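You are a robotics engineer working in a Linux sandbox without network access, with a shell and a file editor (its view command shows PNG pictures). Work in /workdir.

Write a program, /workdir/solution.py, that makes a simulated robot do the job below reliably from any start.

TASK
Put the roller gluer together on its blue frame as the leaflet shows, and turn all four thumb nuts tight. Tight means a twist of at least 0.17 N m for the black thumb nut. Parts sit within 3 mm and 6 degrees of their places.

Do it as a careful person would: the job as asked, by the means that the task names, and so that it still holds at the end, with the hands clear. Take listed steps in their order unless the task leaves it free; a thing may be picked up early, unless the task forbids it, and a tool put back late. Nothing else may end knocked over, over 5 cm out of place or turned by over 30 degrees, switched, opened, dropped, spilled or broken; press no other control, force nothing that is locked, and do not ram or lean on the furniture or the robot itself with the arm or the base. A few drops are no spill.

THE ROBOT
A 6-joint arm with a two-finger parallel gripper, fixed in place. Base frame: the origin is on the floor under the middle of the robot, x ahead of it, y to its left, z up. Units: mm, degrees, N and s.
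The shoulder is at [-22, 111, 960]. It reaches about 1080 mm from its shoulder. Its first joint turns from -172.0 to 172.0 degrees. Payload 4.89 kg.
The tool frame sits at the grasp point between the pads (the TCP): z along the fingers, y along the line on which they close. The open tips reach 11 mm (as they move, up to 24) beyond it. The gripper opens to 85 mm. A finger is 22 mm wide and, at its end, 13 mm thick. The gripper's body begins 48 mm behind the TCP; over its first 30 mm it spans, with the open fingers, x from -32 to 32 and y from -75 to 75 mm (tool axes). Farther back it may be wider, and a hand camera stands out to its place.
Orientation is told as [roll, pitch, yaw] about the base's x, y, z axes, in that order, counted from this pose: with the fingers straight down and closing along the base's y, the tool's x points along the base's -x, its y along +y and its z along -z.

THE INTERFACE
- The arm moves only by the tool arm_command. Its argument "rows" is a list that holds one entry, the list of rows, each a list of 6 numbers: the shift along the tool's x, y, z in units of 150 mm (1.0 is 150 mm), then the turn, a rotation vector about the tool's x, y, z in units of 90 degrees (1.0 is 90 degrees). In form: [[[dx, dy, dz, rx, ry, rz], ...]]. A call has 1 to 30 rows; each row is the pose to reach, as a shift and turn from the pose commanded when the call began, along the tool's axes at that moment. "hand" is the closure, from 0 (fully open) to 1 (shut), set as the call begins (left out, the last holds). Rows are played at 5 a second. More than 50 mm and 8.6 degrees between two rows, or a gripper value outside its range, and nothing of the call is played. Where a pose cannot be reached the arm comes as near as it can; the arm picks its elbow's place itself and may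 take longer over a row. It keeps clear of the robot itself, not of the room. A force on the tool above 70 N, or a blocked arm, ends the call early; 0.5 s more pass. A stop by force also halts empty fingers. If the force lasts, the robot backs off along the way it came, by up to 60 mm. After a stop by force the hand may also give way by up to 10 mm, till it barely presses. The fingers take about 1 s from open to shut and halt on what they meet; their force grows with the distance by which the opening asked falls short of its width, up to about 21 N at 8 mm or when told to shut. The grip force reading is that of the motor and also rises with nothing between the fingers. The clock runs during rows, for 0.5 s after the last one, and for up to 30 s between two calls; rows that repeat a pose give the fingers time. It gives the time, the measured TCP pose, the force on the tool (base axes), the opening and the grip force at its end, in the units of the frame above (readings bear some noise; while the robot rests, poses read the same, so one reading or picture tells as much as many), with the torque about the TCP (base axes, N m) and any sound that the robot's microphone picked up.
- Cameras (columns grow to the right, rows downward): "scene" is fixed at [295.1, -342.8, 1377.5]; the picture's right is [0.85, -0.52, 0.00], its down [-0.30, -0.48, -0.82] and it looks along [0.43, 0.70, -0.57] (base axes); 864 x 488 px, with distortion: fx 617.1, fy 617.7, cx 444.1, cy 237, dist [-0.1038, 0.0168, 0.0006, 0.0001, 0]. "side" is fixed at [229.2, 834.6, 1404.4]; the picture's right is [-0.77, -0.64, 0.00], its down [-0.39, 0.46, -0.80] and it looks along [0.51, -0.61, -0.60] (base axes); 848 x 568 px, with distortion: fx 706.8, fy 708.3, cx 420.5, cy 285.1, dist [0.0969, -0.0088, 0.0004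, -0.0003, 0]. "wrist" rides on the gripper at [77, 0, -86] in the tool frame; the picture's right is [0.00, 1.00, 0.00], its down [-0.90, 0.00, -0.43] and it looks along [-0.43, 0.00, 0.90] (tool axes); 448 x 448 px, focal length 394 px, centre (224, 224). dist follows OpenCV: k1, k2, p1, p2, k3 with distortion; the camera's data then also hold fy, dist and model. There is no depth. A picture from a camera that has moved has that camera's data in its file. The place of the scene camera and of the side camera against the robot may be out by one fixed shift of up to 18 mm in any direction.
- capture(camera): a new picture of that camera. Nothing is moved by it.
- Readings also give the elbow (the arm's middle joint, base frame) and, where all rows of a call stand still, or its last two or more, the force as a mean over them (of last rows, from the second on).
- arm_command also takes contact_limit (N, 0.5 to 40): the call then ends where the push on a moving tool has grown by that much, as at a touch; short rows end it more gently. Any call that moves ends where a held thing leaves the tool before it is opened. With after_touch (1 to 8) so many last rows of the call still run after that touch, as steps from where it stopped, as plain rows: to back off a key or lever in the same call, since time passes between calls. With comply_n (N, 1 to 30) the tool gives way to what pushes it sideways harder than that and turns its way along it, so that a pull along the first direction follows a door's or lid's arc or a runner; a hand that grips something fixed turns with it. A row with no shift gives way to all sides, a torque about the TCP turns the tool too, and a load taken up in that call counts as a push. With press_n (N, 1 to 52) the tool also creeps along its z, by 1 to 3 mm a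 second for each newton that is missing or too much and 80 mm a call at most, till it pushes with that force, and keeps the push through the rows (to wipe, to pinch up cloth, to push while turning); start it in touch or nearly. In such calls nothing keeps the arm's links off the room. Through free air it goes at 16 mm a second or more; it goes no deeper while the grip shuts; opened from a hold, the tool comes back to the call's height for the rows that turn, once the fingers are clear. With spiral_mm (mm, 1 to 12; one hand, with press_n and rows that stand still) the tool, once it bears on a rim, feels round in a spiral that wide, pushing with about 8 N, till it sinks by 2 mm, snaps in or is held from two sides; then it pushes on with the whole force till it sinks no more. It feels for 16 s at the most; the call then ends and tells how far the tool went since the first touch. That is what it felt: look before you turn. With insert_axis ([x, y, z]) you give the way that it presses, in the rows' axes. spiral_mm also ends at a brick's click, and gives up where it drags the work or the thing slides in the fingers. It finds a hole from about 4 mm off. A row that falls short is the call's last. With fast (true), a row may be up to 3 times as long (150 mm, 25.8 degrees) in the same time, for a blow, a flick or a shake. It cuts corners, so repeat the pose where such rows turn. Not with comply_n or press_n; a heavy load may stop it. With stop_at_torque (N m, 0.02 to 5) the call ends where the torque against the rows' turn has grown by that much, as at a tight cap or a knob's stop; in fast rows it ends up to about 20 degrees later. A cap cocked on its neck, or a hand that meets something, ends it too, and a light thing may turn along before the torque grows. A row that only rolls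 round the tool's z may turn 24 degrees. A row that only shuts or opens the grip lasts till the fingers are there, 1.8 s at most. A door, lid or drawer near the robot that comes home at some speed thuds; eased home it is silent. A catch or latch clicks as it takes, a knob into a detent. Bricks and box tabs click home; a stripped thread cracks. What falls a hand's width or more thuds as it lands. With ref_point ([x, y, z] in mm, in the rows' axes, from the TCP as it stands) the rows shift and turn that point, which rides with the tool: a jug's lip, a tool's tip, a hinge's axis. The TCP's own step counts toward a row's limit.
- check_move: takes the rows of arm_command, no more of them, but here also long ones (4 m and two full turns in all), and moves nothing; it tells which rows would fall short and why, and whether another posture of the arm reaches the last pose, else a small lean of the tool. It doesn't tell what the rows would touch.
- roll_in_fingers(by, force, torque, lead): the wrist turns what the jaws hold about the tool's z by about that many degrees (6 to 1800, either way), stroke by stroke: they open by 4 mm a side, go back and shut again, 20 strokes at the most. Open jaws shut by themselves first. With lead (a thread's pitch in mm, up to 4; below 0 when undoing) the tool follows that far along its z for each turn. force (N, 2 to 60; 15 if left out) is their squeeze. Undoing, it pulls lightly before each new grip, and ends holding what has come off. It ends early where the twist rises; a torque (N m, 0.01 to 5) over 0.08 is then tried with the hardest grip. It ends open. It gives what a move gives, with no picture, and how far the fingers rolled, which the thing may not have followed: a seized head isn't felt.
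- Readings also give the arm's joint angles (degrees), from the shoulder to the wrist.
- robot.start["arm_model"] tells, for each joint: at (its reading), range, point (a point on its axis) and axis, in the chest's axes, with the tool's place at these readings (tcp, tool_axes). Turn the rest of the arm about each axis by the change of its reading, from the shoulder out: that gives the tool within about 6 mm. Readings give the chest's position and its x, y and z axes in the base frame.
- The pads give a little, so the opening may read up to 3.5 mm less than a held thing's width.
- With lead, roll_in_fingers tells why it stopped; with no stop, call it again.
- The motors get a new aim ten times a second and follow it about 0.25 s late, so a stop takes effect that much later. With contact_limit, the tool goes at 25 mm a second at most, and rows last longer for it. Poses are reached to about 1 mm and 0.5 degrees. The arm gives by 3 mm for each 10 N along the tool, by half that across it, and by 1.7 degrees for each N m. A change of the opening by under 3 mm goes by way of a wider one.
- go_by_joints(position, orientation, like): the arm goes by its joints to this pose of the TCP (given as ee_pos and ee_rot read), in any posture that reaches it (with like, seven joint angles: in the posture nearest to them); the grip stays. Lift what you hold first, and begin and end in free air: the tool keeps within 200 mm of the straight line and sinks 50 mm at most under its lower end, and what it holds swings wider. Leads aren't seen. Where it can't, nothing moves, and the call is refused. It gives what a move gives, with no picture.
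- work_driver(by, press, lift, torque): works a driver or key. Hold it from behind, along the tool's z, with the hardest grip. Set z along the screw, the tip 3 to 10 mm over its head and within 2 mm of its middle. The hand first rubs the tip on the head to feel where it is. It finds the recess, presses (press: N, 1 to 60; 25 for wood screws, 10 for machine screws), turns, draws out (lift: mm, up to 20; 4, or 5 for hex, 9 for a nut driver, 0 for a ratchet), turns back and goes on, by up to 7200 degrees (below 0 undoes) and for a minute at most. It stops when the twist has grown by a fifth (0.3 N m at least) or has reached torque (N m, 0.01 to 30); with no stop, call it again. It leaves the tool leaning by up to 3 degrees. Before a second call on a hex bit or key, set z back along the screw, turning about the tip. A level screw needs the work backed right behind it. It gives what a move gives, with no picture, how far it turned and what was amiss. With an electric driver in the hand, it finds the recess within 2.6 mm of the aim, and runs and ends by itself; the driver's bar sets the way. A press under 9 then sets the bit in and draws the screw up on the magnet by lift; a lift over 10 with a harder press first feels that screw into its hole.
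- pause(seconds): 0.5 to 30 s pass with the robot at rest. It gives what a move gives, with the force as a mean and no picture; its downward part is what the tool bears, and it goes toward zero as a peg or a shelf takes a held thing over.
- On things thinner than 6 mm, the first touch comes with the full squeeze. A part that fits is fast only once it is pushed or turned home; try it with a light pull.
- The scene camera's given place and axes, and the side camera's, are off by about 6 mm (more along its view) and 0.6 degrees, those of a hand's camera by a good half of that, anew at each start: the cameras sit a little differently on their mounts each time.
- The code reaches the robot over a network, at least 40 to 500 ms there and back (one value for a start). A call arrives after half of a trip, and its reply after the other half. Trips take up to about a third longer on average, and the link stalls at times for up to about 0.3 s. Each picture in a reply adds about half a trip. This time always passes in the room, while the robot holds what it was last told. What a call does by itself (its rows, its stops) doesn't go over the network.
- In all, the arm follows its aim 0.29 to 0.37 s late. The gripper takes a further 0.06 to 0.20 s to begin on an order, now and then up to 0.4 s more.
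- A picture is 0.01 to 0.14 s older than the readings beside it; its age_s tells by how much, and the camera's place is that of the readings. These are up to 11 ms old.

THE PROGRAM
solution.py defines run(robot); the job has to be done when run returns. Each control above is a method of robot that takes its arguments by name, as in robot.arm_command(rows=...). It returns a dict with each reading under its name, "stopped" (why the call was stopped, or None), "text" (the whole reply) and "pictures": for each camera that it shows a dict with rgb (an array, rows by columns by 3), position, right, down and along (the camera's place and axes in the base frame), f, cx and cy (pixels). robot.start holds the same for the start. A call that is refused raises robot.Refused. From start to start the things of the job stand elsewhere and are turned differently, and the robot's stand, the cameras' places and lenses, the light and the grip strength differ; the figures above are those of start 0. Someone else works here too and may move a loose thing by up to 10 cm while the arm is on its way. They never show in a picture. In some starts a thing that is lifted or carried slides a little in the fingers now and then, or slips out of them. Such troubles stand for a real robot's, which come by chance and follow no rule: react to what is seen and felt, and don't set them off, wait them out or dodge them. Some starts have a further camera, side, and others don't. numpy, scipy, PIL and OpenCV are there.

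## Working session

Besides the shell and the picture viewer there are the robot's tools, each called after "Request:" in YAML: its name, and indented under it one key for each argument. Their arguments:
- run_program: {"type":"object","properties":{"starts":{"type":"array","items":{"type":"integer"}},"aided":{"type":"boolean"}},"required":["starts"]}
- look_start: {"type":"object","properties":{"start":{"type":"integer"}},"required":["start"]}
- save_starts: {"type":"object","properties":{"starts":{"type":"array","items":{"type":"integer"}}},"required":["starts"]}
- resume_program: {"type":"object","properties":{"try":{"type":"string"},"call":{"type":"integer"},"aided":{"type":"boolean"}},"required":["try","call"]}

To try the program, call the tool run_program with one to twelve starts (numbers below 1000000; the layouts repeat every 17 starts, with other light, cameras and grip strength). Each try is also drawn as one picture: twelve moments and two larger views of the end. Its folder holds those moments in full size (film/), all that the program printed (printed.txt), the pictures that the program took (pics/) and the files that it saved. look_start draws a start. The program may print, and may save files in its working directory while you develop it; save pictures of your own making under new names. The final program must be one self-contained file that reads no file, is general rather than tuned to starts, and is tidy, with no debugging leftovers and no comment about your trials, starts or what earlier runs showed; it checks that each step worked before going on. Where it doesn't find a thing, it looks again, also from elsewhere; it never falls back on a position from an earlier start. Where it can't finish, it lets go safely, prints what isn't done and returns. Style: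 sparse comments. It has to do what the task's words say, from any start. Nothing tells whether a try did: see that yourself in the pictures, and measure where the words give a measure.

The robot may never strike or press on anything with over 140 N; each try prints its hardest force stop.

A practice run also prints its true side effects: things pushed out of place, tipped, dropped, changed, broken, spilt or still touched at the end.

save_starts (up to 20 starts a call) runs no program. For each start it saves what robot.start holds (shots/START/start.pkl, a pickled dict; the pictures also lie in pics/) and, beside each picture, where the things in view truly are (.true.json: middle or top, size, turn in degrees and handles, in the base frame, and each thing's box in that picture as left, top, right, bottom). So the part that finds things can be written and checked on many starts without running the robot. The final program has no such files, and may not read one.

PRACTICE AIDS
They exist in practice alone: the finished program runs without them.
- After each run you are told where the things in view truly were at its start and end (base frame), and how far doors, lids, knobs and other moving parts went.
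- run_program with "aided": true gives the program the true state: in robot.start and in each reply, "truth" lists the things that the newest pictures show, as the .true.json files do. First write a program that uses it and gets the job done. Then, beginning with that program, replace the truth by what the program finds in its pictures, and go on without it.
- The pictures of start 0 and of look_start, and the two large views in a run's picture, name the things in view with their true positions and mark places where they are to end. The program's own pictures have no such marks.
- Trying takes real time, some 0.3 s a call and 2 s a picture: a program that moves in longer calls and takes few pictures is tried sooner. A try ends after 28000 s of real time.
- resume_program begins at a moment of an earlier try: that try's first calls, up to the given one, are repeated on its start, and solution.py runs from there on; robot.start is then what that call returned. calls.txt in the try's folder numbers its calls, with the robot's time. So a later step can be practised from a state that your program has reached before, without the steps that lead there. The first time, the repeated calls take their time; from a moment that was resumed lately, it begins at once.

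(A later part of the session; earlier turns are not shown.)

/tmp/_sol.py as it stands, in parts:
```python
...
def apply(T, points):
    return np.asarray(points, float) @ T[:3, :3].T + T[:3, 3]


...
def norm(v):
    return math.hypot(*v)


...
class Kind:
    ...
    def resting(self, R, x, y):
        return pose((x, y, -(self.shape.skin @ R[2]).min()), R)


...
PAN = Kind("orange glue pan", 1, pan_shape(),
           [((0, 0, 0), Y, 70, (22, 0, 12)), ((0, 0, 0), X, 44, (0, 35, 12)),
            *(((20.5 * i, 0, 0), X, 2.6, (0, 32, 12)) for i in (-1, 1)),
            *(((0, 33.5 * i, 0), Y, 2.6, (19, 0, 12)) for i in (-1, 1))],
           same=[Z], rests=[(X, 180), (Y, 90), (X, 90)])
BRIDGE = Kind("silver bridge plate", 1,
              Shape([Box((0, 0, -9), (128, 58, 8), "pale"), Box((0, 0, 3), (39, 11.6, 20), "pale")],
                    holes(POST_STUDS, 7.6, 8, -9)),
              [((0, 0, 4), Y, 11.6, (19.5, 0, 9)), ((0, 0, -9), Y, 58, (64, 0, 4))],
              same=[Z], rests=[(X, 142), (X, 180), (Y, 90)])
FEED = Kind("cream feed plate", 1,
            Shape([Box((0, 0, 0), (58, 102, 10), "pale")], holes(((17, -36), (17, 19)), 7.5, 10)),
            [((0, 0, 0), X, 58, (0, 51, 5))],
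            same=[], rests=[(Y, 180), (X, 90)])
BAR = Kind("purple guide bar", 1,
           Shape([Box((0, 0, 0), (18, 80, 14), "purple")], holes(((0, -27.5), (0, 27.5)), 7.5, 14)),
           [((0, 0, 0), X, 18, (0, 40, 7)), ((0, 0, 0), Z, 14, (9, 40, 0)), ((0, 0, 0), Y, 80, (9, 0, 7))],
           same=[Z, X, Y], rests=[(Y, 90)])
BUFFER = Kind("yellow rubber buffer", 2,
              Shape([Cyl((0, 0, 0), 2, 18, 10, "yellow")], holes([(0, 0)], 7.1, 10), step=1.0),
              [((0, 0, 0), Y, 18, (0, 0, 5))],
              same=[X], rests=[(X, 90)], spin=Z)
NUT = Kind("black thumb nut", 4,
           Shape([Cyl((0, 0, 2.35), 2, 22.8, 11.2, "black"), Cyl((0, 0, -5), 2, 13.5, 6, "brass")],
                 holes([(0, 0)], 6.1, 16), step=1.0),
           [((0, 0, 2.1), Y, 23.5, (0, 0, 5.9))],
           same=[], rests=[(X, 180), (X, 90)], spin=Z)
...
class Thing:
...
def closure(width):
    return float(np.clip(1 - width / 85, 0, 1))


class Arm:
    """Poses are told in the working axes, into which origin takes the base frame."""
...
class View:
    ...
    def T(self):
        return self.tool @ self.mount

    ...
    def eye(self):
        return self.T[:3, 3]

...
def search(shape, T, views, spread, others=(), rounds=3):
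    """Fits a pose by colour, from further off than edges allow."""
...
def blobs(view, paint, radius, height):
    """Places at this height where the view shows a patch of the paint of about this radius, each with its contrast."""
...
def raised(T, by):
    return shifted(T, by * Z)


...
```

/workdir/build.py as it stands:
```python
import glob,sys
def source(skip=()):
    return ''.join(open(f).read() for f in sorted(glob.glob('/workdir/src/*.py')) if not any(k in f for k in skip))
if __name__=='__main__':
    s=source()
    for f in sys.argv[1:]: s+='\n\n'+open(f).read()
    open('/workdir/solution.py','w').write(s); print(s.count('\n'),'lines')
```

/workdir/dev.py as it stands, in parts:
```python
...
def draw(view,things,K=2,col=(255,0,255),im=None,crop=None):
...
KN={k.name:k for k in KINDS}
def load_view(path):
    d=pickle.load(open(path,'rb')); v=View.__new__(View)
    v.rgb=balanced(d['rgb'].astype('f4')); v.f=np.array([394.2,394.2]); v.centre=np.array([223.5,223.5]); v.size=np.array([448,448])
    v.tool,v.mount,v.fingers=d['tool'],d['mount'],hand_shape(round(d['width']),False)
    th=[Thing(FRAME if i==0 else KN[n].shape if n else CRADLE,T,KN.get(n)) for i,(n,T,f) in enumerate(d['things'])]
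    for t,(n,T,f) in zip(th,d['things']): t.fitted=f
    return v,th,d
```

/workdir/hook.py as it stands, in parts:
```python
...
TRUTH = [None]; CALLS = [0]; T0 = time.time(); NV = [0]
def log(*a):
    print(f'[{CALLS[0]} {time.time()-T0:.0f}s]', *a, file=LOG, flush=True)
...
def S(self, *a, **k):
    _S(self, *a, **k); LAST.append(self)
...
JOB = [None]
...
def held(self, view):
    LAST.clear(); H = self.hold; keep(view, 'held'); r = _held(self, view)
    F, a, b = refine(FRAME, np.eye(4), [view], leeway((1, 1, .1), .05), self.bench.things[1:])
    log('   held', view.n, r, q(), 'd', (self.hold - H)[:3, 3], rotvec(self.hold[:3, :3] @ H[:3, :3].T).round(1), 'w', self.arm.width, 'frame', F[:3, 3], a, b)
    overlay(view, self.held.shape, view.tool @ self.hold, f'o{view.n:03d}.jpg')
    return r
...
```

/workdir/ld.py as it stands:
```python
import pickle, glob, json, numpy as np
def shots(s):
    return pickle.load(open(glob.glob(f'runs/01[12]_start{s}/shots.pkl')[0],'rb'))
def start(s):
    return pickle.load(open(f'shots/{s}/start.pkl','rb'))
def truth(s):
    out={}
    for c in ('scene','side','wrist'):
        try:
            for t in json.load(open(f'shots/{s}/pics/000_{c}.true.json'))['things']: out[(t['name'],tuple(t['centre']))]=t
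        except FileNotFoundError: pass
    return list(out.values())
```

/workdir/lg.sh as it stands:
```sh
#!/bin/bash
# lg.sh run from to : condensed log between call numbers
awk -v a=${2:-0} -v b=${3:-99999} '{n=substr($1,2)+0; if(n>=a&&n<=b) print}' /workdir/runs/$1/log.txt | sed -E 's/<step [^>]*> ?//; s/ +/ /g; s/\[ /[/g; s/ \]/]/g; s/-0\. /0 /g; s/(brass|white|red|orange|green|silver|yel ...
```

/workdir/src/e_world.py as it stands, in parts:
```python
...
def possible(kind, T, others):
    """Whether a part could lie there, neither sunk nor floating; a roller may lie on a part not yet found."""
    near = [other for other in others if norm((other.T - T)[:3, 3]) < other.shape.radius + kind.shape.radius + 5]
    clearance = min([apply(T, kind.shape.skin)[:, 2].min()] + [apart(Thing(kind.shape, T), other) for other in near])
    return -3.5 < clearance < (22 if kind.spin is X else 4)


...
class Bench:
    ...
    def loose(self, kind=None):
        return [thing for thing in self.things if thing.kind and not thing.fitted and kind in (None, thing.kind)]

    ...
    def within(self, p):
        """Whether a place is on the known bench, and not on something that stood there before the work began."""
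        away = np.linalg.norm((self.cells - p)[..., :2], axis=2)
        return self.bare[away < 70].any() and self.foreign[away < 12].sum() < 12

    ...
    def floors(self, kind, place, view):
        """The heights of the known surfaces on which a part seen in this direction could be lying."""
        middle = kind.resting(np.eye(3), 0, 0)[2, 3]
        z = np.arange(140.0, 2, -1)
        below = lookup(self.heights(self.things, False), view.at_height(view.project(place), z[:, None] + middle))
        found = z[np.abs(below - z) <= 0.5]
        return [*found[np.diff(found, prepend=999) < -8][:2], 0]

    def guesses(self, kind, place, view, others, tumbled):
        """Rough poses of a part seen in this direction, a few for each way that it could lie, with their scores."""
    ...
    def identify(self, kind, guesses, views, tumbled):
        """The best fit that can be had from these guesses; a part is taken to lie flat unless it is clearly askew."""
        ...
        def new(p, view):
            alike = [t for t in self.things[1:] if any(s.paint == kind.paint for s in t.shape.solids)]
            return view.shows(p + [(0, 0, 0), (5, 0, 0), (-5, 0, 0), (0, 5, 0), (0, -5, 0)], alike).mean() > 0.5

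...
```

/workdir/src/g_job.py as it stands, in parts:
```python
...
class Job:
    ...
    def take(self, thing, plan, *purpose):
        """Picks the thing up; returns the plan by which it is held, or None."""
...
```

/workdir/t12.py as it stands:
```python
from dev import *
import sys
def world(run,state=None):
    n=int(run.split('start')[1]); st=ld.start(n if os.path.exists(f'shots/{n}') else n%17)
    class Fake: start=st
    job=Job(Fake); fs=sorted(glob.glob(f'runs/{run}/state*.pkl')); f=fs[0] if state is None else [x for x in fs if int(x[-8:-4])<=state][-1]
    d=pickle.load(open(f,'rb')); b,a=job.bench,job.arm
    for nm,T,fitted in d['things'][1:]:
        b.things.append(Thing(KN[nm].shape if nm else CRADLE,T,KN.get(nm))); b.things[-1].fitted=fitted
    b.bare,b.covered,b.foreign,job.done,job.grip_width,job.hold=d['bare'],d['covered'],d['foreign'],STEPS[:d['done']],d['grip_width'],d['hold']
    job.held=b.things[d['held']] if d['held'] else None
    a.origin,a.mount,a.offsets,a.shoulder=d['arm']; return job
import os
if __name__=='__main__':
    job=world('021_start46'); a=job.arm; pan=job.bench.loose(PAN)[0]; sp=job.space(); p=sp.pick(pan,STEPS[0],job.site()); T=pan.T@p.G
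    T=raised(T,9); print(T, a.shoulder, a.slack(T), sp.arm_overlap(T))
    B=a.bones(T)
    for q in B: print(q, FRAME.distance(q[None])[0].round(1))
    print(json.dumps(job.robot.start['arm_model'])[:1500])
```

Request:
resume_program:
  try: "028_start109"
  call: 207

```text
start 109: the program ran to its end; ended at 810 s after 28 calls; force stops 0; side effects: none; picture: runs/029_start109/film.png
truly, at the start (base frame, mm): brass lower bearing middle [775.0, 429.0, 750.0], turned 155.0 degrees; brass lower bearing middle [726.0, 532.0, 750.0], turned -138.0 degrees; white middle bearing middle [961.0, 412.0, 760.0], turned 62.0 degrees; white middle bearing middle [698.0, 441.0, 760.0], turned 20.0 degrees; red top bearing middle [666.0, 500.0, 750.0], turned -160.0 degrees; red top bearing middle [600.0, 135.0, 750.0], turned -109.0 degrees; orange glue pan middle [932.0, 538.0, 752.0], turned 13.0 degrees; brass glue roller middle [888.0, 322.0, 776.0], turned -90.0 degrees; green press roller middle [774.0, 212.0, 756.0], turned 48.0 degrees; silver bridge plate middle [824.0, 89.0, 753.0], turned -6.0 degrees; yellow rubber buffer middle [641.0, 387.0, 745.0], turned 33.0 degrees; yellow rubber buffer middle [962.0, 121.0, 745.0], turned -156.0 degrees; cream feed plate middle [846.0, 180.0, 745.0], turned -95.0 degrees; purple guide bar middle [826.0, 529.0, 747.0], turned -65.0 degrees; black thumb nut middle [593.0, 365.0, 748.0], turned 21.0 degrees; black thumb nut middle [638.0, 227.0, 748.0], turned 138.0 degrees
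truly, at the end (base frame, mm): brass lower bearing middle [725.0, 253.0, 774.0], turned 91.0 degrees; brass lower bearing middle [725.0, 357.0, 774.0], turned -90.0 degrees; white middle bearing middle [961.0, 412.0, 760.0], turned 62.0 degrees; white middle bearing middle [698.0, 441.0, 760.0], turned 20.0 degrees; red top bearing middle [666.0, 500.0, 750.0], turned -160.0 degrees; red top bearing middle [600.0, 135.0, 750.0], turned -109.0 degrees; orange glue pan middle [724.0, 318.0, 770.0], turned 104.0 degrees; brass glue roller middle [888.0, 322.0, 776.0], turned -90.0 degrees; green press roller middle [774.0, 212.0, 756.0], turned 48.0 degrees; silver bridge plate middle [824.0, 89.0, 753.0], turned -6.0 degrees; yellow rubber buffer middle [641.0, 387.0, 745.0], turned 33.0 degrees; yellow rubber buffer middle [962.0, 121.0, 745.0], turned -156.0 degrees; cream feed plate middle [846.0, 180.0, 745.0], turned -95.0 degrees; purple guide bar middle [826.0, 529.0, 747.0], turned -65.0 degrees; black thumb nut middle [744.0, 253.0, 872.0], turned -89.0 degrees; black thumb nut middle [638.0, 227.0, 748.0], turned 138.0 degrees
The gluer is together, and its four thumb nuts are tight.
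done 13 calls 235 517s MB 212 cpu 15
```

```bash
cd /workdir; cat > drop.py <<'EOF'
# development only: lets go of parts on the way, to exercise the recovery
LIMIT[0] = 5400
RNG = [None]; DROPS = collections.Counter(); CARRY = [False]
CHANCE = {NUT: .6, BUFFER: .6, BRIDGE: .3, PAN: .3, FEED: .4, BAR: .4}
_ins = Job.insert
def insert(self, step):
    if RNG[0] is None: RNG[0] = np.random.default_rng(int(abs(self.arm.mount[:3, 3]).sum() * 1e4))
    CARRY[0] = not DROPS[len(self.done)] and RNG[0].random() < CHANCE.get(step.kind, .3)
    DROPS[len(self.done)] += 1
    return _ins(self, step)
Job.insert = insert
_play2 = Arm.play
def play(self, poses, **k):
    if CARRY[0] and JOB[0].held and not k and len(poses) > 7 and norm((poses[-1] - poses[0])[:2, 3]) > 20:
        CARRY[0] = False; n = int(RNG[0].integers(1, len(poses) - 4))
        if not _play2(self, poses[:n]): return False
        log('DROP', JOB[0].held.kind.name, (self.tool @ JOB[0].hold)[:3, 3])
        _play2(self, poses[n:n + 2], hand=closure(self.width + 14)); _play2(self, [raised(self.tool, 10)] * 4); _play2(self, [self.tool] * 2, hand=1.0)
        return False
    return _play2(self, poses, **k)
Arm.play = play
def truths(job, kind):
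    return [(apply(job.arm.origin, t['centre']).round().tolist() if 'centre' in t else t) for t in TRUTH[0] or [] if t['name'] == kind.name]
_seek = Job.seek
def seek(self, step):
    _seek(self, step); log('   truth', truths(self, step.kind), 'known', [t.T[:3, 3].round().tolist() for t in self.bench.loose(step.kind)])
Job.seek = seek
EOF
python -c "
import ld; print(ld.truth(0)[0])"; python build.py hook.py drop.py; cat sm.py
```

```text
{'name': 'brass lower bearing', 'centre': [927.0, 330.0, 750.0], 'size': [19.0, 34.0, 21.0], 'yaw': 179.0, 'tilt': 0, 'foot_top_z': [740.0, 761.0]}
2046 lines
# sm.py RUNGLOB : one line per step, anomalies only
import sys,glob,re,os
short=lambda s: re.sub(r'(brass|white|red|orange|green|silver|yellow|cream|purple|black) ','',s)
for d in sorted(sum((glob.glob('runs/'+a) for a in sys.argv[1:]),[])):
    if not os.path.exists(d+'/log.txt'): continue
    out=[]; ev=[]; mode=None; n=0
    for l in open(d+'/log.txt'):
        m=re.match(r'\[(\d+) (\d+)s\]\s*(.*)',l)
        if not m: ev.append('TRACEBACK'); continue
        c,t,s=int(m[1]),int(m[2]),short(m[3]); s=re.sub(r' +',' ',s).replace('[ ','[')
        w=s.split()[0] if s else ''
        if w in('lower','close_in','lay_down','recover','start_thread','tighten','insert','take'): mode=w; n=0
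        if w=='play':
            n+=1
            if mode=='lower' and n==2: ev.append(f'hang@{hang}')
            if mode=='lower' and n>2: ev.append('j')
            if mode=='close_in' and n>2: ev.append('re')
            e=re.search(r'err \[(.*?)\]',s); hang=f'{float(e[1].split()[2])-2.5:.0f}'
        elif w=='arm_command' and 'spiral' in s: ev.append('spiral')
        elif w=='arm_command' and 'left the tool' in s: ev.append(f'SLIP#{c}')
        elif w=='arm_command' and ('leant' in s or 'blocked' in s or 'above 70' in s or 'force on the tool rose' in s): ev.append(f'PRESS#{c}')
        elif w=='arm_command' and 'out of reach' in s: ev.append(f'REACH#{c}')
        elif w in('set_aside','uncover','lose','shove'): ev.append(f'{w}({s.split()[2]})#{c}')
        elif w in('lay_down','recover','confirm','second_view'): ev.append(f'{w}#{c}')
        elif w=='view': ev.append('v')
        elif w=='found': ev.append('found'+('T' if 'True' in s else ''))
        elif w=='held':
            if 'False' in s: ev.append('blind')
            else:
                e=re.search(r'd \[(.*?)\] \[(.*?)\]',s); a=[abs(float(x)) for x in e[1].split()]; b=[abs(float(x)) for x in e[2].split()]
                if max(a)>1.8 or max(b)>2: ev.append(f'slid({max(a):.0f},{max(b):.0f}d)')
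        elif w=='=' and 'False' in s and s.split()[1] in('close_in','lower','start_thread'): ev.append(f'{s.split()[1]}X#{c}')
        elif w=='REJECT': ev.append(f'REJECT#{c}')
        elif w=='roll_in_fingers' and 'rose to the torque' not in s and 'rolled: 1050' not in s: ev.append(f'roll?#{c}')
        elif w=='ACCEPT':
            e=re.search(r'\[(.*?)\]',s); a=max(abs(float(x)) for x in e[1].split())
            if a>1.6: ev.append(f'off{a:.1f}')
            if ev: out.append(f'{s.split()[1]}:'+' '.join(ev)); ev=[]
        elif w=='take' and ('ASIDE' in s and 'step' in s): ev.append('regrasp')
        elif w=='survey':
            if 'missing []' not in s: ev.append('MISSING')
        elif w=='END': ev.append(s+f' {t}s')
    print(d[5:],'|',(' | '.join(out)+' | '+' '.join(ev))[:1100])
```

Request:
run_program:
  starts: [200,201,202,203,204,205,206,207]
  aided: true

```text
start 200: the program ran to its end; ended at 1172 s after 234 calls; force stops 0; side effects: gluer middle on the floor; picture: runs/030_start200/film.png
truly, at the start (base frame, mm): brass lower bearing middle [751.0, 478.0, 750.0], turned 55.0 degrees; brass lower bearing middle [571.0, 463.0, 750.0], turned 128.0 degrees; white middle bearing middle [562.0, 414.0, 760.0], turned 73.0 degrees; white middle bearing middle [693.0, 476.0, 760.0], turned -4.0 degrees; red top bearing middle [538.0, 604.0, 750.0], turned 1.0 degrees; red top bearing middle [834.0, 564.0, 750.0], turned 58.0 degrees; orange glue pan middle [911.0, 588.0, 752.0], turned -92.0 degrees; brass glue roller middle [903.0, 328.0, 764.0], turned -70.0 degrees; green press roller middle [747.0, 372.0, 761.0], turned 55.0 degrees; silver bridge plate middle [821.0, 153.0, 753.0], turned -14.0 degrees; yellow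 rubber buffer middle [592.0, 271.0, 745.0], turned -28.0 degrees; yellow rubber buffer middle [545.0, 162.0, 745.0], turned -38.0 degrees; cream feed plate middle [855.0, 251.0, 745.0], turned -81.0 degrees; purple guide bar middle [609.0, 574.0, 747.0], turned -164.0 degrees; black thumb nut middle [675.0, 222.0, 748.0], turned -2.0 degrees; black thumb nut middle [621.0, 198.0, 748.0], turned 170.0 degrees
truly, at the end (base frame, mm): brass lower bearing middle [675.0, 303.0, 774.0], turned 91.0 degrees; brass lower bearing middle [675.0, 407.0, 774.0], turned 91.0 degrees; white middle bearing middle [199.0, 432.0, 10.0], turned -39.0 degrees; white middle bearing middle [675.0, 408.0, 805.0], turned 90.0 degrees; red top bearing middle [538.0, 604.0, 750.0], turned 1.0 degrees; red top bearing middle [834.0, 564.0, 750.0], turned 58.0 degrees; orange glue pan middle [676.0, 354.0, 764.0], turned -90.0 degrees; brass glue roller middle [675.0, 342.0, 785.0], turned -89.0 degrees; green press roller middle [684.0, 575.0, 756.0], turned 70.0 degrees; silver bridge plate middle [821.0, 153.0, 753.0], turned -14.0 degrees; yellow rubber buffer middle [592.0, 271.0, 745.0], turned -28.0 degrees; yellow rubber buffer middle [545.0, 162.0, 745.0], turned -38.0 degrees; cream feed plate middle [855.0, 251.0, 745.0], turned -81.0 degrees; purple guide bar middle [609.0, 574.0, 747.0], turned -164.0 degrees; black thumb nut middle [675.0, 222.0, 748.0], turned -2.0 degrees; black thumb nut middle [621.0, 198.0, 748.0], turned 170.0 degrees
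Stopped: no white middle bearing was found.
Not fitted: white middle bearing, green press roller, red top bearing, red top bearing, silver bridge plate, yellow rubber buffer, yellow rubber buffer, black thumb nut, black thumb nut, cream feed plate, purple guide bar, black thumb nut, black thumb nut
done 5 calls 234 1614s MB 381 cpu 704

start 201: the program ran to its end; ended at 793 s after 272 calls; force stops 0; side effects: none; picture: runs/030_start201/film.png
truly, at the start (base frame, mm): brass lower bearing middle [799.0, -145.0, 750.0], turned 80.0 degrees; brass lower bearing middle [809.0, 162.0, 750.0], turned -138.0 degrees; white middle bearing middle [572.0, -152.0, 760.0], turned -179.0 degrees; white middle bearing middle [759.0, -24.0, 760.0], turned -166.0 degrees; red top bearing middle [683.0, 188.0, 750.0], turned -171.0 degrees; red top bearing middle [677.0, -171.0, 750.0], turned 157.0 degrees; orange glue pan middle [852.0, -56.0, 752.0], turned -12.0 degrees; brass glue roller middle [527.0, 121.0, 764.0], turned -104.0 degrees; green press roller middle [870.0, 74.0, 756.0], turned 166.0 degrees; silver bridge plate middle [397.0, -54.0, 753.0], turned -100.0 degrees; yellow rubber buffer middle [480.0, 175.0, 745.0], turned -114.0 degrees; yellow rubber buffer middle [352.0, 178.0, 745.0], turned 175.0 degrees; cream feed plate middle [502.0, -70.0, 745.0], turned -171.0 degrees; purple guide bar middle [748.0, -129.0, 747.0], turned 10.0 degrees; black thumb nut middle [519.0, 239.0, 748.0], turned 17.0 degrees; black thumb nut middle [404.0, 127.0, 748.0], turned -157.0 degrees
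truly, at the end (base frame, mm): brass lower bearing middle [553.0, 75.0, 774.0], turned 0.0 degrees; brass lower bearing middle [657.0, 75.0, 774.0], turned -180.0 degrees; white middle bearing middle [553.0, 75.0, 805.0], turned 0.0 degrees; white middle bearing middle [658.0, 75.0, 805.0], turned -180.0 degrees; red top bearing middle [553.0, 75.0, 836.0], turned 0.0 degrees; red top bearing middle [658.0, 75.0, 836.0], turned -180.0 degrees; orange glue pan middle [605.0, 75.0, 764.0], turned 0.0 degrees; brass glue roller middle [591.0, 75.0, 785.0], turned 180.0 degrees; green press roller middle [604.0, 74.0, 825.0], turned 180.0 degrees; silver bridge plate middle [605.0, 75.0, 859.0], turned 0.0 degrees; yellow rubber buffer middle [553.0, 55.0, 859.0], turned -127.0 degrees; yellow rubber buffer middle [658.0, 94.0, 860.0], turned 177.0 degrees; cream feed plate middle [502.0, -70.0, 745.0], turned -171.0 degrees; purple guide bar middle [748.0, -129.0, 747.0], turned 10.0 degrees; black thumb nut middle [519.0, 239.0, 748.0], turned 17.0 degrees; black thumb nut middle [607.0, 114.0, 786.0], turned 3.0 degrees
Stopped: the black thumb nut cannot be gripped.
Not fitted: black thumb nut, cream feed plate, purple guide bar, black thumb nut, black thumb nut
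done 13 calls 272 1023s MB 367 cpu 129

start 202: the program ran to its end; ended at 736 s after 255 calls; force stops 0; side effects: none; picture: runs/030_start202/film.png
truly, at the start (base frame, mm): brass lower bearing middle [708.0, 451.0, 750.0], turned -137.0 degrees; brass lower bearing middle [599.0, 193.0, 750.0], turned -146.0 degrees; white middle bearing middle [852.0, 450.0, 760.0], turned 49.0 degrees; white middle bearing middle [632.0, 441.0, 760.0], turned -108.0 degrees; red top bearing middle [913.0, 494.0, 750.0], turned 111.0 degrees; red top bearing middle [768.0, 508.0, 750.0], turned -40.0 degrees; orange glue pan middle [636.0, 365.0, 752.0], turned -78.0 degrees; brass glue roller middle [875.0, 68.0, 764.0], turned 104.0 degrees; green press roller middle [674.0, 74.0, 756.0], turned -145.0 degrees; silver bridge plate middle [919.0, 115.0, 753.0], turned 115.0 degrees; yellow rubber buffer middle [731.0, 132.0, 745.0], turned 43.0 degrees; yellow rubber buffer middle [785.0, 34.0, 745.0], turned 102.0 degrees; cream feed plate middle [803.0, 149.0, 745.0], turned 171.0 degrees; purple guide bar middle [963.0, 398.0, 747.0], turned -9.0 degrees; black thumb nut middle [581.0, 19.0, 748.0], turned 97.0 degrees; black thumb nut middle [576.0, 108.0, 748.0], turned 71.0 degrees
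truly, at the end (base frame, mm): brass lower bearing middle [725.0, 307.0, 774.0], turned -90.0 degrees; brass lower bearing middle [725.0, 203.0, 774.0], turned -90.0 degrees; white middle bearing middle [725.0, 307.0, 805.0], turned 90.0 degrees; white middle bearing middle [725.0, 203.0, 805.0], turned -90.0 degrees; red top bearing middle [913.0, 494.0, 750.0], turned 111.0 degrees; red top bearing middle [768.0, 508.0, 750.0], turned -40.0 degrees; orange glue pan middle [724.0, 255.0, 764.0], turned 90.0 degrees; brass glue roller middle [725.0, 242.0, 785.0], turned -90.0 degrees; green press roller middle [799.0, 253.0, 756.0], turned -92.0 degrees; silver bridge plate middle [919.0, 115.0, 753.0], turned 115.0 degrees; yellow rubber buffer middle [731.0, 132.0, 745.0], turned 43.0 degrees; yellow rubber buffer middle [785.0, 34.0, 745.0], turned 102.0 degrees; cream feed plate middle [803.0, 149.0, 745.0], turned 171.0 degrees; purple guide bar middle [963.0, 398.0, 747.0], turned -9.0 degrees; black thumb nut middle [581.0, 19.0, 748.0], turned 97.0 degrees; black thumb nut middle [576.0, 108.0, 748.0], turned 71.0 degrees
Stopped: no green press roller was found.
Not fitted: green press roller, red top bearing, red top bearing, silver bridge plate, yellow rubber buffer, yellow rubber buffer, black thumb nut, black thumb nut, cream feed plate, purple guide bar, black thumb nut, black thumb nut
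done 6 calls 255 929s MB 382 cpu 165

start 203: the program ran to its end; ended at 713 s after 242 calls; force stops 0; side effects: none; picture: runs/030_start203/film.png
truly, at the start (base frame, mm): brass lower bearing middle [596.0, 81.0, 750.0], turned -98.0 degrees; brass lower bearing middle [686.0, 353.0, 750.0], turned -53.0 degrees; white middle bearing middle [617.0, 341.0, 760.0], turned -165.0 degrees; white middle bearing middle [927.0, 14.0, 760.0], turned -11.0 degrees; red top bearing middle [696.0, 406.0, 750.0], turned 60.0 degrees; red top bearing middle [616.0, 425.0, 750.0], turned 0.0 degrees; orange glue pan middle [556.0, 415.0, 752.0], turned 176.0 degrees; brass glue roller middle [630.0, -18.0, 764.0], turned 44.0 degrees; green press roller middle [783.0, 354.0, 756.0], turned -76.0 degrees; silver bridge plate middle [800.0, -45.0, 753.0], turned -2.0 degrees; yellow rubber buffer middle [729.0, 162.0, 745.0], turned -13.0 degrees; yellow rubber buffer middle [720.0, 69.0, 745.0], turned 91.0 degrees; cream feed plate middle [803.0, 54.0, 745.0], turned -73.0 degrees; purple guide bar middle [891.0, 356.0, 747.0], turned -37.0 degrees; black thumb nut middle [592.0, 208.0, 748.0], turned -61.0 degrees; black thumb nut middle [518.0, -5.0, 748.0], turned -129.0 degrees
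truly, at the end (base frame, mm): 
Stopped: the yellow rubber buffer cannot be gripped.
Not fitted: yellow rubber buffer, yellow rubber buffer, black thumb nut, black thumb nut, cream feed plate, purple guide bar, black thumb nut, black thumb nut
done 10 calls 242 907s MB 366 cpu 127

start 204: the program ran to its end; ended at 1968 s after 581 calls; force stops 0; side effects: none; picture: runs/030_start204/film.png
truly, at the start (base frame, mm): brass lower bearing middle [927.0, 330.0, 750.0], turned 179.0 degrees; brass lower bearing middle [548.0, 474.0, 750.0], turned 107.0 degrees; white middle bearing middle [610.0, 461.0, 760.0], turned 171.0 degrees; white middle bearing middle [816.0, 442.0, 760.0], turned 128.0 degrees; red top bearing middle [611.0, 379.0, 750.0], turned -11.0 degrees; red top bearing middle [671.0, 533.0, 750.0], turned 111.0 degrees; orange glue pan middle [691.0, 431.0, 752.0], turned -78.0 degrees; brass glue roller middle [825.0, 266.0, 776.0], turned -93.0 degrees; green press roller middle [678.0, 121.0, 756.0], turned 62.0 degrees; silver bridge plate middle [830.0, 38.0, 753.0], turned 1.0 degrees; yellow rubber buffer middle [552.0, 187.0, 745.0], turned -122.0 degrees; yellow rubber buffer middle [757.0, 130.0, 745.0], turned 97.0 degrees; cream feed plate middle [836.0, 135.0, 745.0], turned -92.0 degrees; purple guide bar middle [546.0, 380.0, 747.0], turned 156.0 degrees; black thumb nut middle [704.0, 102.0, 748.0], turned 46.0 degrees; black thumb nut middle [708.0, 374.0, 748.0], turned 97.0 degrees
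truly, at the end (base frame, mm): brass lower bearing middle [675.0, 203.0, 774.0], turned 90.0 degrees; brass lower bearing middle [675.0, 308.0, 774.0], turned 90.0 degrees; white middle bearing middle [675.0, 203.0, 805.0], turned 90.0 degrees; white middle bearing middle [675.0, 308.0, 805.0], turned 90.0 degrees; red top bearing middle [675.0, 203.0, 836.0], turned -90.0 degrees; red top bearing middle [675.0, 308.0, 836.0], turned 90.0 degrees; orange glue pan middle [675.0, 255.0, 764.0], turned 90.0 degrees; brass glue roller middle [675.0, 243.0, 785.0], turned -90.0 degrees; green press roller middle [675.0, 256.0, 825.0], turned -90.0 degrees; silver bridge plate middle [676.0, 256.0, 859.0], turned 90.0 degrees; yellow rubber buffer middle [655.0, 308.0, 859.0], turned -14.0 degrees; yellow rubber buffer middle [695.0, 204.0, 859.0], turned 113.0 degrees; cream feed plate middle [588.0, 246.0, 804.0], turned -90.0 degrees; purple guide bar middle [580.0, 229.0, 816.0], turned 90.0 degrees; black thumb nut middle [607.0, 229.0, 831.0], turned -133.0 degrees; black thumb nut middle [694.0, 203.0, 872.0], turned -82.0 degrees
The gluer is together, and its four thumb nuts are tight.
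done 18 calls 581 2027s MB 370 cpu 279

start 205: the program ran to its end; ended at 388 s after 132 calls; force stops 0; side effects: none; picture: runs/030_start205/film.png
truly, at the start (base frame, mm): brass lower bearing middle [562.0, 390.0, 750.0], turned 176.0 degrees; brass lower bearing middle [499.0, 216.0, 750.0], turned -163.0 degrees; white middle bearing middle [468.0, 33.0, 760.0], turned -24.0 degrees; white middle bearing middle [634.0, 419.0, 760.0], turned 172.0 degrees; red top bearing middle [537.0, 309.0, 750.0], turned 66.0 degrees; red top bearing middle [478.0, 404.0, 750.0], turned -114.0 degrees; orange glue pan middle [767.0, 371.0, 752.0], turned 78.0 degrees; brass glue roller middle [738.0, 172.0, 776.0], turned -90.0 degrees; green press roller middle [603.0, 46.0, 756.0], turned -170.0 degrees; silver bridge plate middle [713.0, -55.0, 753.0], turned 2.0 degrees; yellow rubber buffer middle [800.0, 249.0, 745.0], turned 141.0 degrees; yellow rubber buffer middle [579.0, 254.0, 745.0], turned 57.0 degrees; cream feed plate middle [754.0, 52.0, 745.0], turned 82.0 degrees; purple guide bar middle [652.0, 335.0, 747.0], turned -132.0 degrees; black thumb nut middle [445.0, 272.0, 748.0], turned 149.0 degrees; black thumb nut middle [475.0, -62.0, 748.0], turned -58.0 degrees
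truly, at the end (base frame, mm): brass lower bearing middle [564.0, 121.0, 766.0], turned 90.0 degrees; brass lower bearing middle [575.0, 207.0, 774.0], turned -89.0 degrees; white middle bearing middle [468.0, 33.0, 760.0], turned -24.0 degrees; white middle bearing middle [634.0, 419.0, 760.0], turned 172.0 degrees; red top bearing middle [537.0, 309.0, 750.0], turned 66.0 degrees; red top bearing middle [478.0, 404.0, 750.0], turned -114.0 degrees; orange glue pan middle [575.0, 155.0, 764.0], turned -92.0 degrees; brass glue roller middle [738.0, 172.0, 776.0], turned -90.0 degrees; green press roller middle [774.0, 316.0, 756.0], turned -151.0 degrees; silver bridge plate middle [713.0, -55.0, 753.0], turned 2.0 degrees; yellow rubber buffer middle [800.0, 249.0, 745.0], turned 141.0 degrees; yellow rubber buffer middle [579.0, 254.0, 745.0], turned 57.0 degrees; cream feed plate middle [754.0, 52.0, 745.0], turned 82.0 degrees; purple guide bar middle [652.0, 335.0, 747.0], turned -132.0 degrees; black thumb nut middle [445.0, 272.0, 748.0], turned 149.0 degrees; black thumb nut middle [475.0, -62.0, 748.0], turned -58.0 degrees
Stopped: the brass lower bearing cannot be gripped.
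Not fitted: brass lower bearing, brass glue roller, white middle bearing, white middle bearing, green press roller, red top bearing, red top bearing, silver bridge plate, yellow rubber buffer, yellow rubber buffer, black thumb nut, black thumb nut, cream feed plate, purple guide bar, black thumb nut, black thumb nut
done 2 calls 132 557s MB 380 cpu 106

start 206: the program ran to its end; ended at 1493 s after 418 calls; force stops 0; side effects: none; picture: runs/030_start206/film.png
truly, at the start (base frame, mm): brass lower bearing middle [497.0, 417.0, 750.0], turned -174.0 degrees; brass lower bearing middle [440.0, 68.0, 750.0], turned -139.0 degrees; white middle bearing middle [484.0, 125.0, 760.0], turned 90.0 degrees; white middle bearing middle [825.0, 343.0, 760.0], turned -35.0 degrees; red top bearing middle [553.0, 477.0, 750.0], turned -107.0 degrees; red top bearing middle [787.0, 462.0, 750.0], turned 123.0 degrees; orange glue pan middle [593.0, 403.0, 752.0], turned -117.0 degrees; brass glue roller middle [581.0, 113.0, 773.0], turned -77.0 degrees; green press roller middle [740.0, 95.0, 756.0], turned -175.0 degrees; silver bridge plate middle [751.0, -5.0, 753.0], turned 145.0 degrees; yellow rubber buffer middle [620.0, 0.0, 745.0], turned -126.0 degrees; yellow rubber buffer middle [437.0, -19.0, 745.0], turned -9.0 degrees; cream feed plate middle [550.0, 49.0, 745.0], turned -174.0 degrees; purple guide bar middle [722.0, 396.0, 747.0], turned -80.0 degrees; black thumb nut middle [446.0, -60.0, 748.0], turned -149.0 degrees; black thumb nut middle [474.0, 259.0, 748.0], turned 8.0 degrees
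truly, at the end (base frame, mm): brass lower bearing middle [575.0, 153.0, 774.0], turned -90.0 degrees; brass lower bearing middle [575.0, 257.0, 774.0], turned -90.0 degrees; white middle bearing middle [575.0, 258.0, 805.0], turned 90.0 degrees; white middle bearing middle [575.0, 153.0, 805.0], turned 90.0 degrees; red top bearing middle [575.0, 153.0, 836.0], turned 90.0 degrees; red top bearing middle [575.0, 257.0, 836.0], turned 90.0 degrees; orange glue pan middle [576.0, 205.0, 764.0], turned -90.0 degrees; brass glue roller middle [575.0, 191.0, 785.0], turned -90.0 degrees; green press roller middle [575.0, 204.0, 825.0], turned -90.0 degrees; silver bridge plate middle [576.0, 206.0, 859.0], turned -90.0 degrees; yellow rubber buffer middle [555.0, 258.0, 859.0], turned -59.0 degrees; yellow rubber buffer middle [594.0, 154.0, 859.0], turned 113.0 degrees; cream feed plate middle [487.0, 195.0, 804.0], turned -90.0 degrees; purple guide bar middle [479.0, 180.0, 816.0], turned -90.0 degrees; black thumb nut middle [452.0, 179.0, 831.0], turned -161.0 degrees; black thumb nut middle [555.0, 257.0, 872.0], turned -96.0 degrees
The gluer is together, and its four thumb nuts are tight.
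done 18 calls 418 1618s MB 367 cpu 148

start 207: the program ran to its end; ended at 439 s after 158 calls; force stops 0; side effects: none; picture: runs/030_start207/film.png
truly, at the start (base frame, mm): brass lower bearing middle [710.0, 287.0, 750.0], turned -132.0 degrees; brass lower bearing middle [769.0, 334.0, 750.0], turned -99.0 degrees; white middle bearing middle [639.0, 76.0, 760.0], turned 140.0 degrees; white middle bearing middle [848.0, 356.0, 760.0], turned -155.0 degrees; red top bearing middle [641.0, 264.0, 750.0], turned -103.0 degrees; red top bearing middle [697.0, 222.0, 750.0], turned 18.0 degrees; orange glue pan middle [966.0, 316.0, 752.0], turned -87.0 degrees; brass glue roller middle [949.0, 64.0, 773.0], turned -42.0 degrees; green press roller middle [685.0, -8.0, 756.0], turned 177.0 degrees; silver bridge plate middle [918.0, -61.0, 753.0], turned -6.0 degrees; yellow rubber buffer middle [758.0, 44.0, 745.0], turned 170.0 degrees; yellow rubber buffer middle [817.0, -35.0, 745.0], turned 120.0 degrees; cream feed plate middle [923.0, 50.0, 745.0], turned -125.0 degrees; purple guide bar middle [687.0, 403.0, 747.0], turned 64.0 degrees; black thumb nut middle [656.0, -73.0, 748.0], turned 6.0 degrees; black thumb nut middle [635.0, 219.0, 748.0], turned 41.0 degrees
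truly, at the end (base frame, mm): brass lower bearing middle [775.0, 207.0, 774.0], turned -90.0 degrees; brass lower bearing middle [765.0, 152.0, 766.0], turned 27.0 degrees; white middle bearing middle [639.0, 76.0, 760.0], turned 140.0 degrees; white middle bearing middle [848.0, 356.0, 760.0], turned -155.0 degrees; red top bearing middle [641.0, 264.0, 750.0], turned -103.0 degrees; red top bearing middle [697.0, 222.0, 750.0], turned 18.0 degrees; orange glue pan middle [775.0, 155.0, 764.0], turned 90.0 degrees; brass glue roller middle [949.0, 64.0, 773.0], turned -42.0 degrees; green press roller middle [685.0, -8.0, 756.0], turned 177.0 degrees; silver bridge plate middle [918.0, -61.0, 753.0], turned -6.0 degrees; yellow rubber buffer middle [758.0, 44.0, 745.0], turned 170.0 degrees; yellow rubber buffer middle [817.0, -35.0, 745.0], turned 120.0 degrees; cream feed plate middle [923.0, 50.0, 745.0], turned -125.0 degrees; purple guide bar middle [687.0, 403.0, 747.0], turned 64.0 degrees; black thumb nut middle [656.0, -73.0, 748.0], turned 6.0 degrees; black thumb nut middle [635.0, 219.0, 748.0], turned 41.0 degrees
Stopped: the brass lower bearing cannot be gripped.
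Not fitted: brass lower bearing, brass glue roller, white middle bearing, white middle bearing, green press roller, red top bearing, red top bearing, silver bridge plate, yellow rubber buffer, yellow rubber buffer, black thumb nut, black thumb nut, cream feed plate, purple guide bar, black thumb nut, black thumb nut
done 2 calls 158 685s MB 370 cpu 167
```

```bash
cd /workdir; cat > dr.py <<'EOF'
# dr.py RUNGLOB : drops, where the part was found, calls until the step was done
import sys,glob,re
short=lambda s: re.sub(r' +',' ',re.sub(r'(brass|white|red|orange|green|silver|yellow|cream|purple|black|rubber|thumb|glue|guide) ','',s)).replace('[ ','[').replace(' ]',']')
rnd=lambda s: re.sub(r'-?\d+\.\d*',lambda m:str(round(float(m[0]))),s)
for d in sorted(sum((glob.glob('runs/'+a) for a in sys.argv[1:]),[])):
    cur=None; out=[]
    for l in open(d+'/log.txt'):
        m=re.match(r'\[(\d+) (\d+)s\]\s*(.*)',l)
        if not m: continue
        c,s=int(m[1]),short(m[3]); w=s.split()[0]
        if w=='DROP' or 'left the tool' in s:
            if cur: out.append(cur+' ..')
            cur=f'#{c} '+(rnd(s[5:]) if w=='DROP' else 'SLIP'); c0=c; n=0
        elif cur and w=='found':
            n+=1
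            if n<3: cur+=' > '+rnd(re.search(r'\[.*?\]',s)[0])+'^'+re.search(r'up\[(.*?)\]',s)[1].split()[2]
        elif cur and w in('drag','lay_down'): cur+=' '+w[0].upper()
        elif cur and w=='ACCEPT': out.append(cur+f' ok{c-c0}'); cur=None
        elif cur and w=='END': out.append(cur+' FAIL'); cur=None
    print(d[5:],' | '.join(out))
EOF
python dr.py '030*'; cat > m2.py <<'EOF'
from PIL import Image
import sys,glob
ims=[Image.open(f).convert('RGB').resize((448,448)) for f in sys.argv[2:]]
n=min(len(ims),4); S=Image.new('RGB',(448*n,448*((len(ims)+n-1)//n)))
for k,i in enumerate(ims): S.paste(i,(448*(k%n),448*(k//n)))
S.save(sys.argv[1])
EOF
for s in 201 203 205 207; do ls runs/030_start$s/o*.jpg | tail -n 1; done
```

```text
030_start200 #98 roller [7 117 80] > [4 107 43]^1. ok22 | #126 middle bearing [-57 -63 116] > [-416 -33 10]^0. ok66
030_start201 #27 pan [-82 42 126] > [-168 -5 12]^1. ok22 | #95 middle bearing [-140 85 73] > [-139 84 20]^1. ok22 | #238 nut [25 -29 147] > [-36 -25 21]^0. > [-5 -44 21]^-0. FAIL
030_start202 #53 lower bearing [58 -72 110] > [72 -77 10]^1. ok22 | #80 SLIP > [202 149 25]^1. ok20 | #106 middle bearing [-144 -62 71] > [-159 -45 10]^0. ok23 | #145 SLIP > [-163 -140 10]^-0. > [-196 -72 10]^0. L .. | #166 middle bearing [-197 -94 77] > [-183 -28 10]^0. L ok31 | #203 press roller [48 -12 152] FAIL
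030_start203 #75 roller [6 0 146] ok23 | #210 buffer [-102 45 106] > [-17 69 9]^-0. D > [-32 65 5]^1. D FAIL
030_start204 #27 pan [-8 2 133] > [11 -8 33]^0.99 D > [11 -8 47]^0.98 L ok46 | #145 press roller [-1 0 128] ok23 | #174 top bearing [-53 0 134] L ok39 | #233 bridge plate [90 63 118] > [90 67 33]^0.96 ok24 | #275 buffer [-52 -19 152] ok10 | #291 nut [51 19 155] ok18 | #315 nut [95 -1 153] > [182 -3 8]^-1. ok31 | #352 feed plate [72 51 155] > [104 155 5]^-1. L ok32 | #402 nut [44 -71 109] > [91 -77 8]^-1. L L ok51 | #495 nut [34 -116 116] > [78 -55 11]^-0. D > [101 -50 11]^0. D D D D L ok85
030_start205 #42 SLIP > [-226 -32 10]^0. ok19 | #112 lower bearing [28 -10 149] > [35 -9 20]^-0. L FAIL
030_start206 #130 middle bearing [-38 117 91] > [-14 124 16]^-0. L ok36 | #198 top bearing [-9 -2 152] > [-46 -64 17]^-0. D > [-88 -78 17]^-0. L ok41 | #257 buffer [105 29 124] > [70 71 9]^0. ok24 | #400 nut [27 -125 113] > [26 -122 95]^1. ok17
030_start207 #36 pan [-169 6 65] > [-146 1 19]^0.98 > [-179 -6 10]^1. L ok85 | #141 lower bearing [-5 -1 151] > [3 -9 24]^-0. FAIL
runs/030_start201/o068.jpg
runs/030_start203/o056.jpg
runs/030_start205/o039.jpg
runs/030_start207/o049.jpg
```

```bash
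cd /workdir; python m2.py m_c.png runs/030_start201/o068.jpg runs/030_start203/o056.jpg runs/030_start205/o039.jpg runs/030_start207/o049.jpg; ./lg.sh 030_start202 203 260 160 | head -24; ./lg.sh 030_start200 126 240 160 | grep -v -E "= second|second_view" | head -30
```

```text
[203 797s] DROP press roller [47.99 -11.74 151.92]
[206 801s] !! insert Upset 
[206 801s] recover
[207 802s] lose <press roller [0.3 -1.3 144.8]>
[208 803s] seek 
[211 808s] view 50 [0. -1. 0.] missing ['press roller']
[214 828s] view 51 [0 -40 40] missing ['press roller']
[216 835s] view 52 [200 -30 0] missing ['press roller']
[218 839s] view 53 [200 170 0] missing ['press roller']
[220 842s] view 54 [0 190 0] missing ['press roller']
[222 848s] view 55 [-210 190 0] missing ['press roller']
[224 851s] view 56 [-210 -30 0] missing ['press roller']
[226 858s] view 57 [0. -1. 0.] missing ['press roller']
[229 865s] view 58 [0 -40 40] missing ['press roller']
[231 872s] view 59 [200 -30 0] missing ['press roller']
[233 876s] view 60 [200 170 0] missing ['press roller']
[235 880s] view 61 [0 190 0] missing ['press roller']
[237 886s] view 62 [-210 190 0] missing ['press roller']
[239 890s] view 63 [-210 -30 0] missing ['press roller']
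[241 896s] view 64 [0. -1. 0.] missing ['press roller']
[244 903s] view 65 [0 -40 40] missing ['press roller']
[246 909s] view 66 [200 -30 0] missing ['press roller']
[248 913s] view 67 [200 170 0] missing ['press roller']
[250 917s] view 68 [0 190 0] missing ['press roller']
[126 549s] DROP middle bearing [-57.14 -62.91 116.39]
[127 551s] arm_command {'hand': 0.6058823529411765} -> heard: thud, thud
[129 553s] !! insert Upset 
[129 553s] recover
[130 554s] lose <middle bearing [-54.4 -39.2 170.5]>
[131 556s] seek 
[133 559s] view 32 [-54. -39. 0.] missing ['middle bearing']
[136 571s] view 33 [0 -40 40] missing ['middle bearing']
[138 597s] view 34 [200 -30 0] missing ['middle bearing']
[140 652s] view 35 [200 170 0] missing ['middle bearing']
[142 688s] view 36 [0 190 0] missing ['middle bearing']
[144 742s] view 37 [-210 190 0] missing ['middle bearing']
[146 759s] view 38 [-210 -30 0] missing ['middle bearing']
[148 763s] view 39 [-54. -39. 0.] missing ['middle bearing']
[151 770s] view 40 [0 -40 40] missing ['middle bearing']
[153 823s] view 41 [200 -30 0] missing ['middle bearing']
[155 872s] view 42 [200 170 0] missing ['middle bearing']
[157 908s] view 43 [0 190 0] missing ['middle bearing']
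[159 944s] view 44 [-210 190 0] missing ['middle bearing']
[161 949s] view 45 [-210 -30 0] missing ['middle bearing']
[161 950s] found True <middle bearing [-415.6 -32.7 9.6]> up[-1. 0 0.]
[161 950s] confirm <middle bearing [-415.6 -32.7 9.6]> .
[163 954s] view 46 [-416. -33. 10.] missing []
[163 954s] follow [45, 46] middle bearing False (0.38 0.64 0.57 sh1.0) (0.35 0.64 0.51 sh1.0) d [0. 0. 0.] [0. 0. 0.]
[166 961s] view 47 [-54. -39. 0.] missing ['middle bearing']
[169 979s] view 48 [0 -40 40] missing ['middle bearing']
[171 1023s] view 49 [200 -30 0] missing ['middle bearing']
[173 1065s] view 50 [200 170 0] missing ['middle bearing']
[175 1098s] view 51 [0 190 0] missing ['middle bearing']
[177 1135s] view 52 [-210 190 0] missing ['middle bearing']
```

View /workdir/m_c.png

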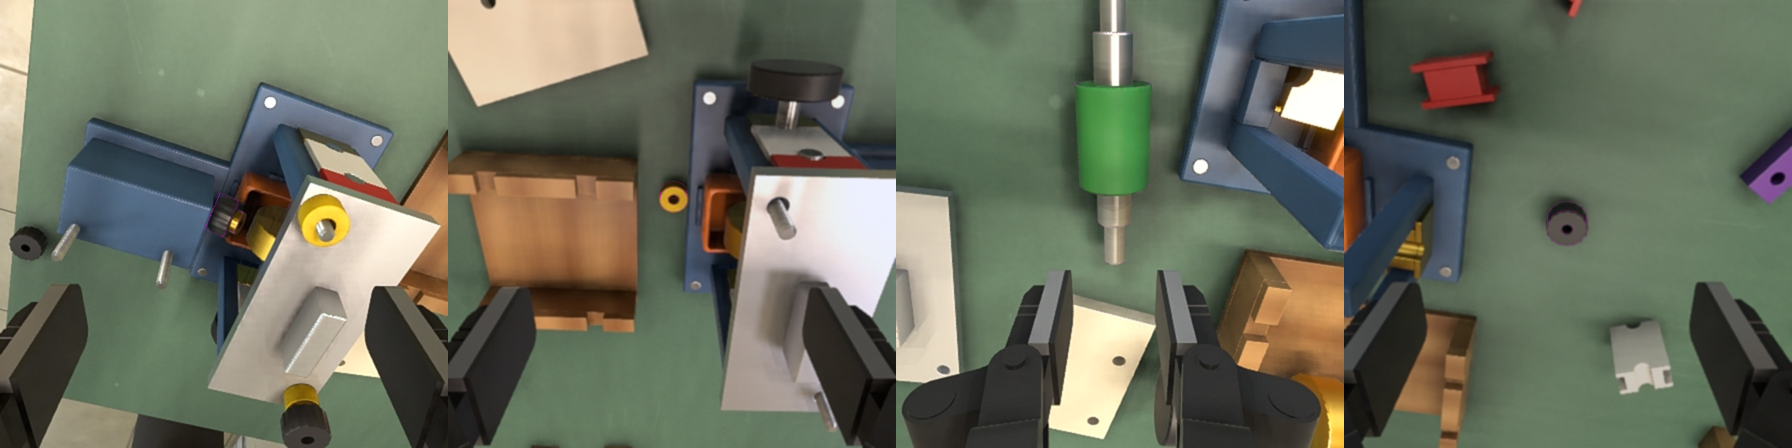

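```bash
cd /workdir; cat > sl.py <<'EOF'
import sys,glob,re
short=lambda s: re.sub(r' +',' ',re.sub(r'(brass|white|red|orange|green|silver|yellow|cream|purple|black|rubber|thumb|glue|guide) ','',s)).replace('[ ','[').replace(' ]',']')
rnd=lambda s: re.sub(r'-?\d+\.\d*',lambda m:str(round(float(m[0]))),s)
runs=0
for d in sorted(glob.glob('runs/0*')):
    try: L=open(d+'/log.txt').read().split('\n')
    except: continue
    if int(d[5:8])<19 or not any('survey' in l for l in L[:3]): continue
    runs+=1; out=[]
    for i,l in enumerate(L):
        if re.search(r'\] recover',l) and not any('DROP' in x for x in L[max(i-5,0):i]):
            lose=[x for x in L[i:i+3] if '] lose' in x]; take=[x for x in L[:i] if '] take <' in x]
            if not lose or not take: continue
            found=[x for x in L[i:i+40] if re.search(r'found|confirm|ACCEPT',x)][:1]
            g=lambda x: rnd(re.search(r'<(.*?)>',short(x))[1]) if '<' in x else 'inplace'
            out.append(g(take[-1])+' @'+g(lose[0]).split('[')[1]+' >'+(g(found[0]).split('[')[-1] if found else '?'))
    if out: print(d[5:].replace('start',''),' | '.join(out))
print(runs)
EOF
python sl.py
```

```text
022_39 nut [200 -36 8] @52 22 163] >54 54 11] | nut [172 -1 4] @51 21 161] >42 75 11] | nut [188 16 2] @71 22 146] >?
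022_40 top bearing [-278 -58 10] @-100 -13 122] >-201 -38 10]
022_48 press roller [-265 1 16] @-266 2 66] >-274 -2 16]
022_63 nut [139 -44 8] @26 -64 122] >44 -66 36] | nut [-141 -132 8] @37 -68 122] >52 -74 8]
026_28 nut [91 -18 8] @91 -18 60] >110 -33 8]
026_33 middle bearing [141 252 20] @10 82 110] >101 209 10] | middle bearing [-186 -58 20] @-187 -58 73] >-172 -11 10]
026_37 bridge plate [217 143 13] @1 0 150] >0 0 120] | nut [228 -119 8] @110 -26 118] >223 -126 11]
027_17 nut [-119 33 8] @-118 34 85] >-120 33 8] | bar [-125 -129 7] @-124 -129 59] >-126 -132 7]
027_21 lower bearing [-116 -18 10] @-116 -18 107] >-155 -40 13] | lower bearing [176 -84 10] @175 -84 62] >184 -86 10]
027_25 bridge plate [208 192 13] @118 110 84] >185 172 13]
027_31 middle bearing [34 227 20] @34 227 72] >39 236 20]
027_80 press roller [74 -154 16] @74 -154 101] >77 -154 14]
028_104 lower bearing [-211 -78 10] @-212 -77 62] >-204 -60 10]
028_109 pan [-144 -116 12] @0 0 43] >0 -1 23] | nut [-60 -132 8] @18 -26 149] >-171 -70 8] | nut [168 16 8] @53 21 158] >112 18 8]
028_110 top bearing [-245 82 10] @-246 81 63] >-246 81 10] | top bearing [-246 81 10] @-246 80 64] >-247 80 10] | top bearing [-247 80 10] @-248 80 64] >-264 56 10] | buffer [138 -153 5] @-30 -31 146] >118 -160 9]
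028_113 nut [91 -18 8] @92 -18 56] >96 -19 8]
030_202 roller [201 154 24] @202 151 76] >202 149 25] | middle bearing [-184 -64 20] @-185 -63 73] >-163 -140 10]
030_205 lower bearing [-234 -13 10] @-232 -12 63] >-226 -32 10]
52
```

```bash
cd /workdir; cat > t35.py <<'EOF'
from t12 import *
from PIL import Image
run=sys.argv[1]; job=world(run,9999); B=job.bench; k=KN[sys.argv[2]]; P=np.array(eval(sys.argv[3]),float); ims=[]
for n in eval(sys.argv[4]):
    v,th,d=load_view(f'runs/{run}/v{n:03d}_seek.pkl'); B.things=th
    bl=sorted(blobs(v,k.paint,k.radius,k.resting(np.eye(3),0,0)[2,3]),key=lambda b:norm(b[1]-P))
    print(n,'within',B.within(P),'blobs',[(round(float(c),2),p.round()) for c,p in bl[:3]])
    if bl and norm(bl[0][1]-P)<40:
        g=B.guesses(k,bl[0][1],v,th,True); s=B.identify(k,g,[v],True)
        print('   ',B.floors(k,bl[0][1],v),round(g[0][0],2),f'{s.colour:.2f} {s.edges:.2f} {s.ground:.2f} sh{s.share:.2f}',s.T[:3,3].round(1),possible(k,s.T,th))
        ims.append(draw(v,[Thing(k.shape,s.T)],K=2,crop=(P,110)))
    else: ims.append(draw(v,[],K=2,crop=(P,110)))
Image.fromarray(np.hstack(ims)).save('m_d.png')
EOF
OMP_NUM_THREADS=1 python t35.py 030_start202 'green press roller' '(2,74,16)' '[50,54,57,61]'
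```

```text
50 within True blobs [(0.44, array([ 2., 74., 16.]))]
    [0] 0.67 0.41 0.28 0.87 sh1.00 [ 1.  71.8 15.9] True
54 within True blobs [(0.46, array([ 1., 75., 16.]))]
    [0] 0.66 0.71 0.95 0.97 sh0.97 [ 2.1 74.  15.9] False
57 within True blobs [(0.45, array([ 3., 76., 16.]))]
    [0] 0.58 0.38 0.22 0.88 sh1.00 [-0.3 70.7 26. ] True
61 within True blobs [(0.46, array([ 3., 73., 16.]))]
    [0] 0.61 0.38 0.33 0.87 sh0.99 [ 0.  72.3 15.9] True
```

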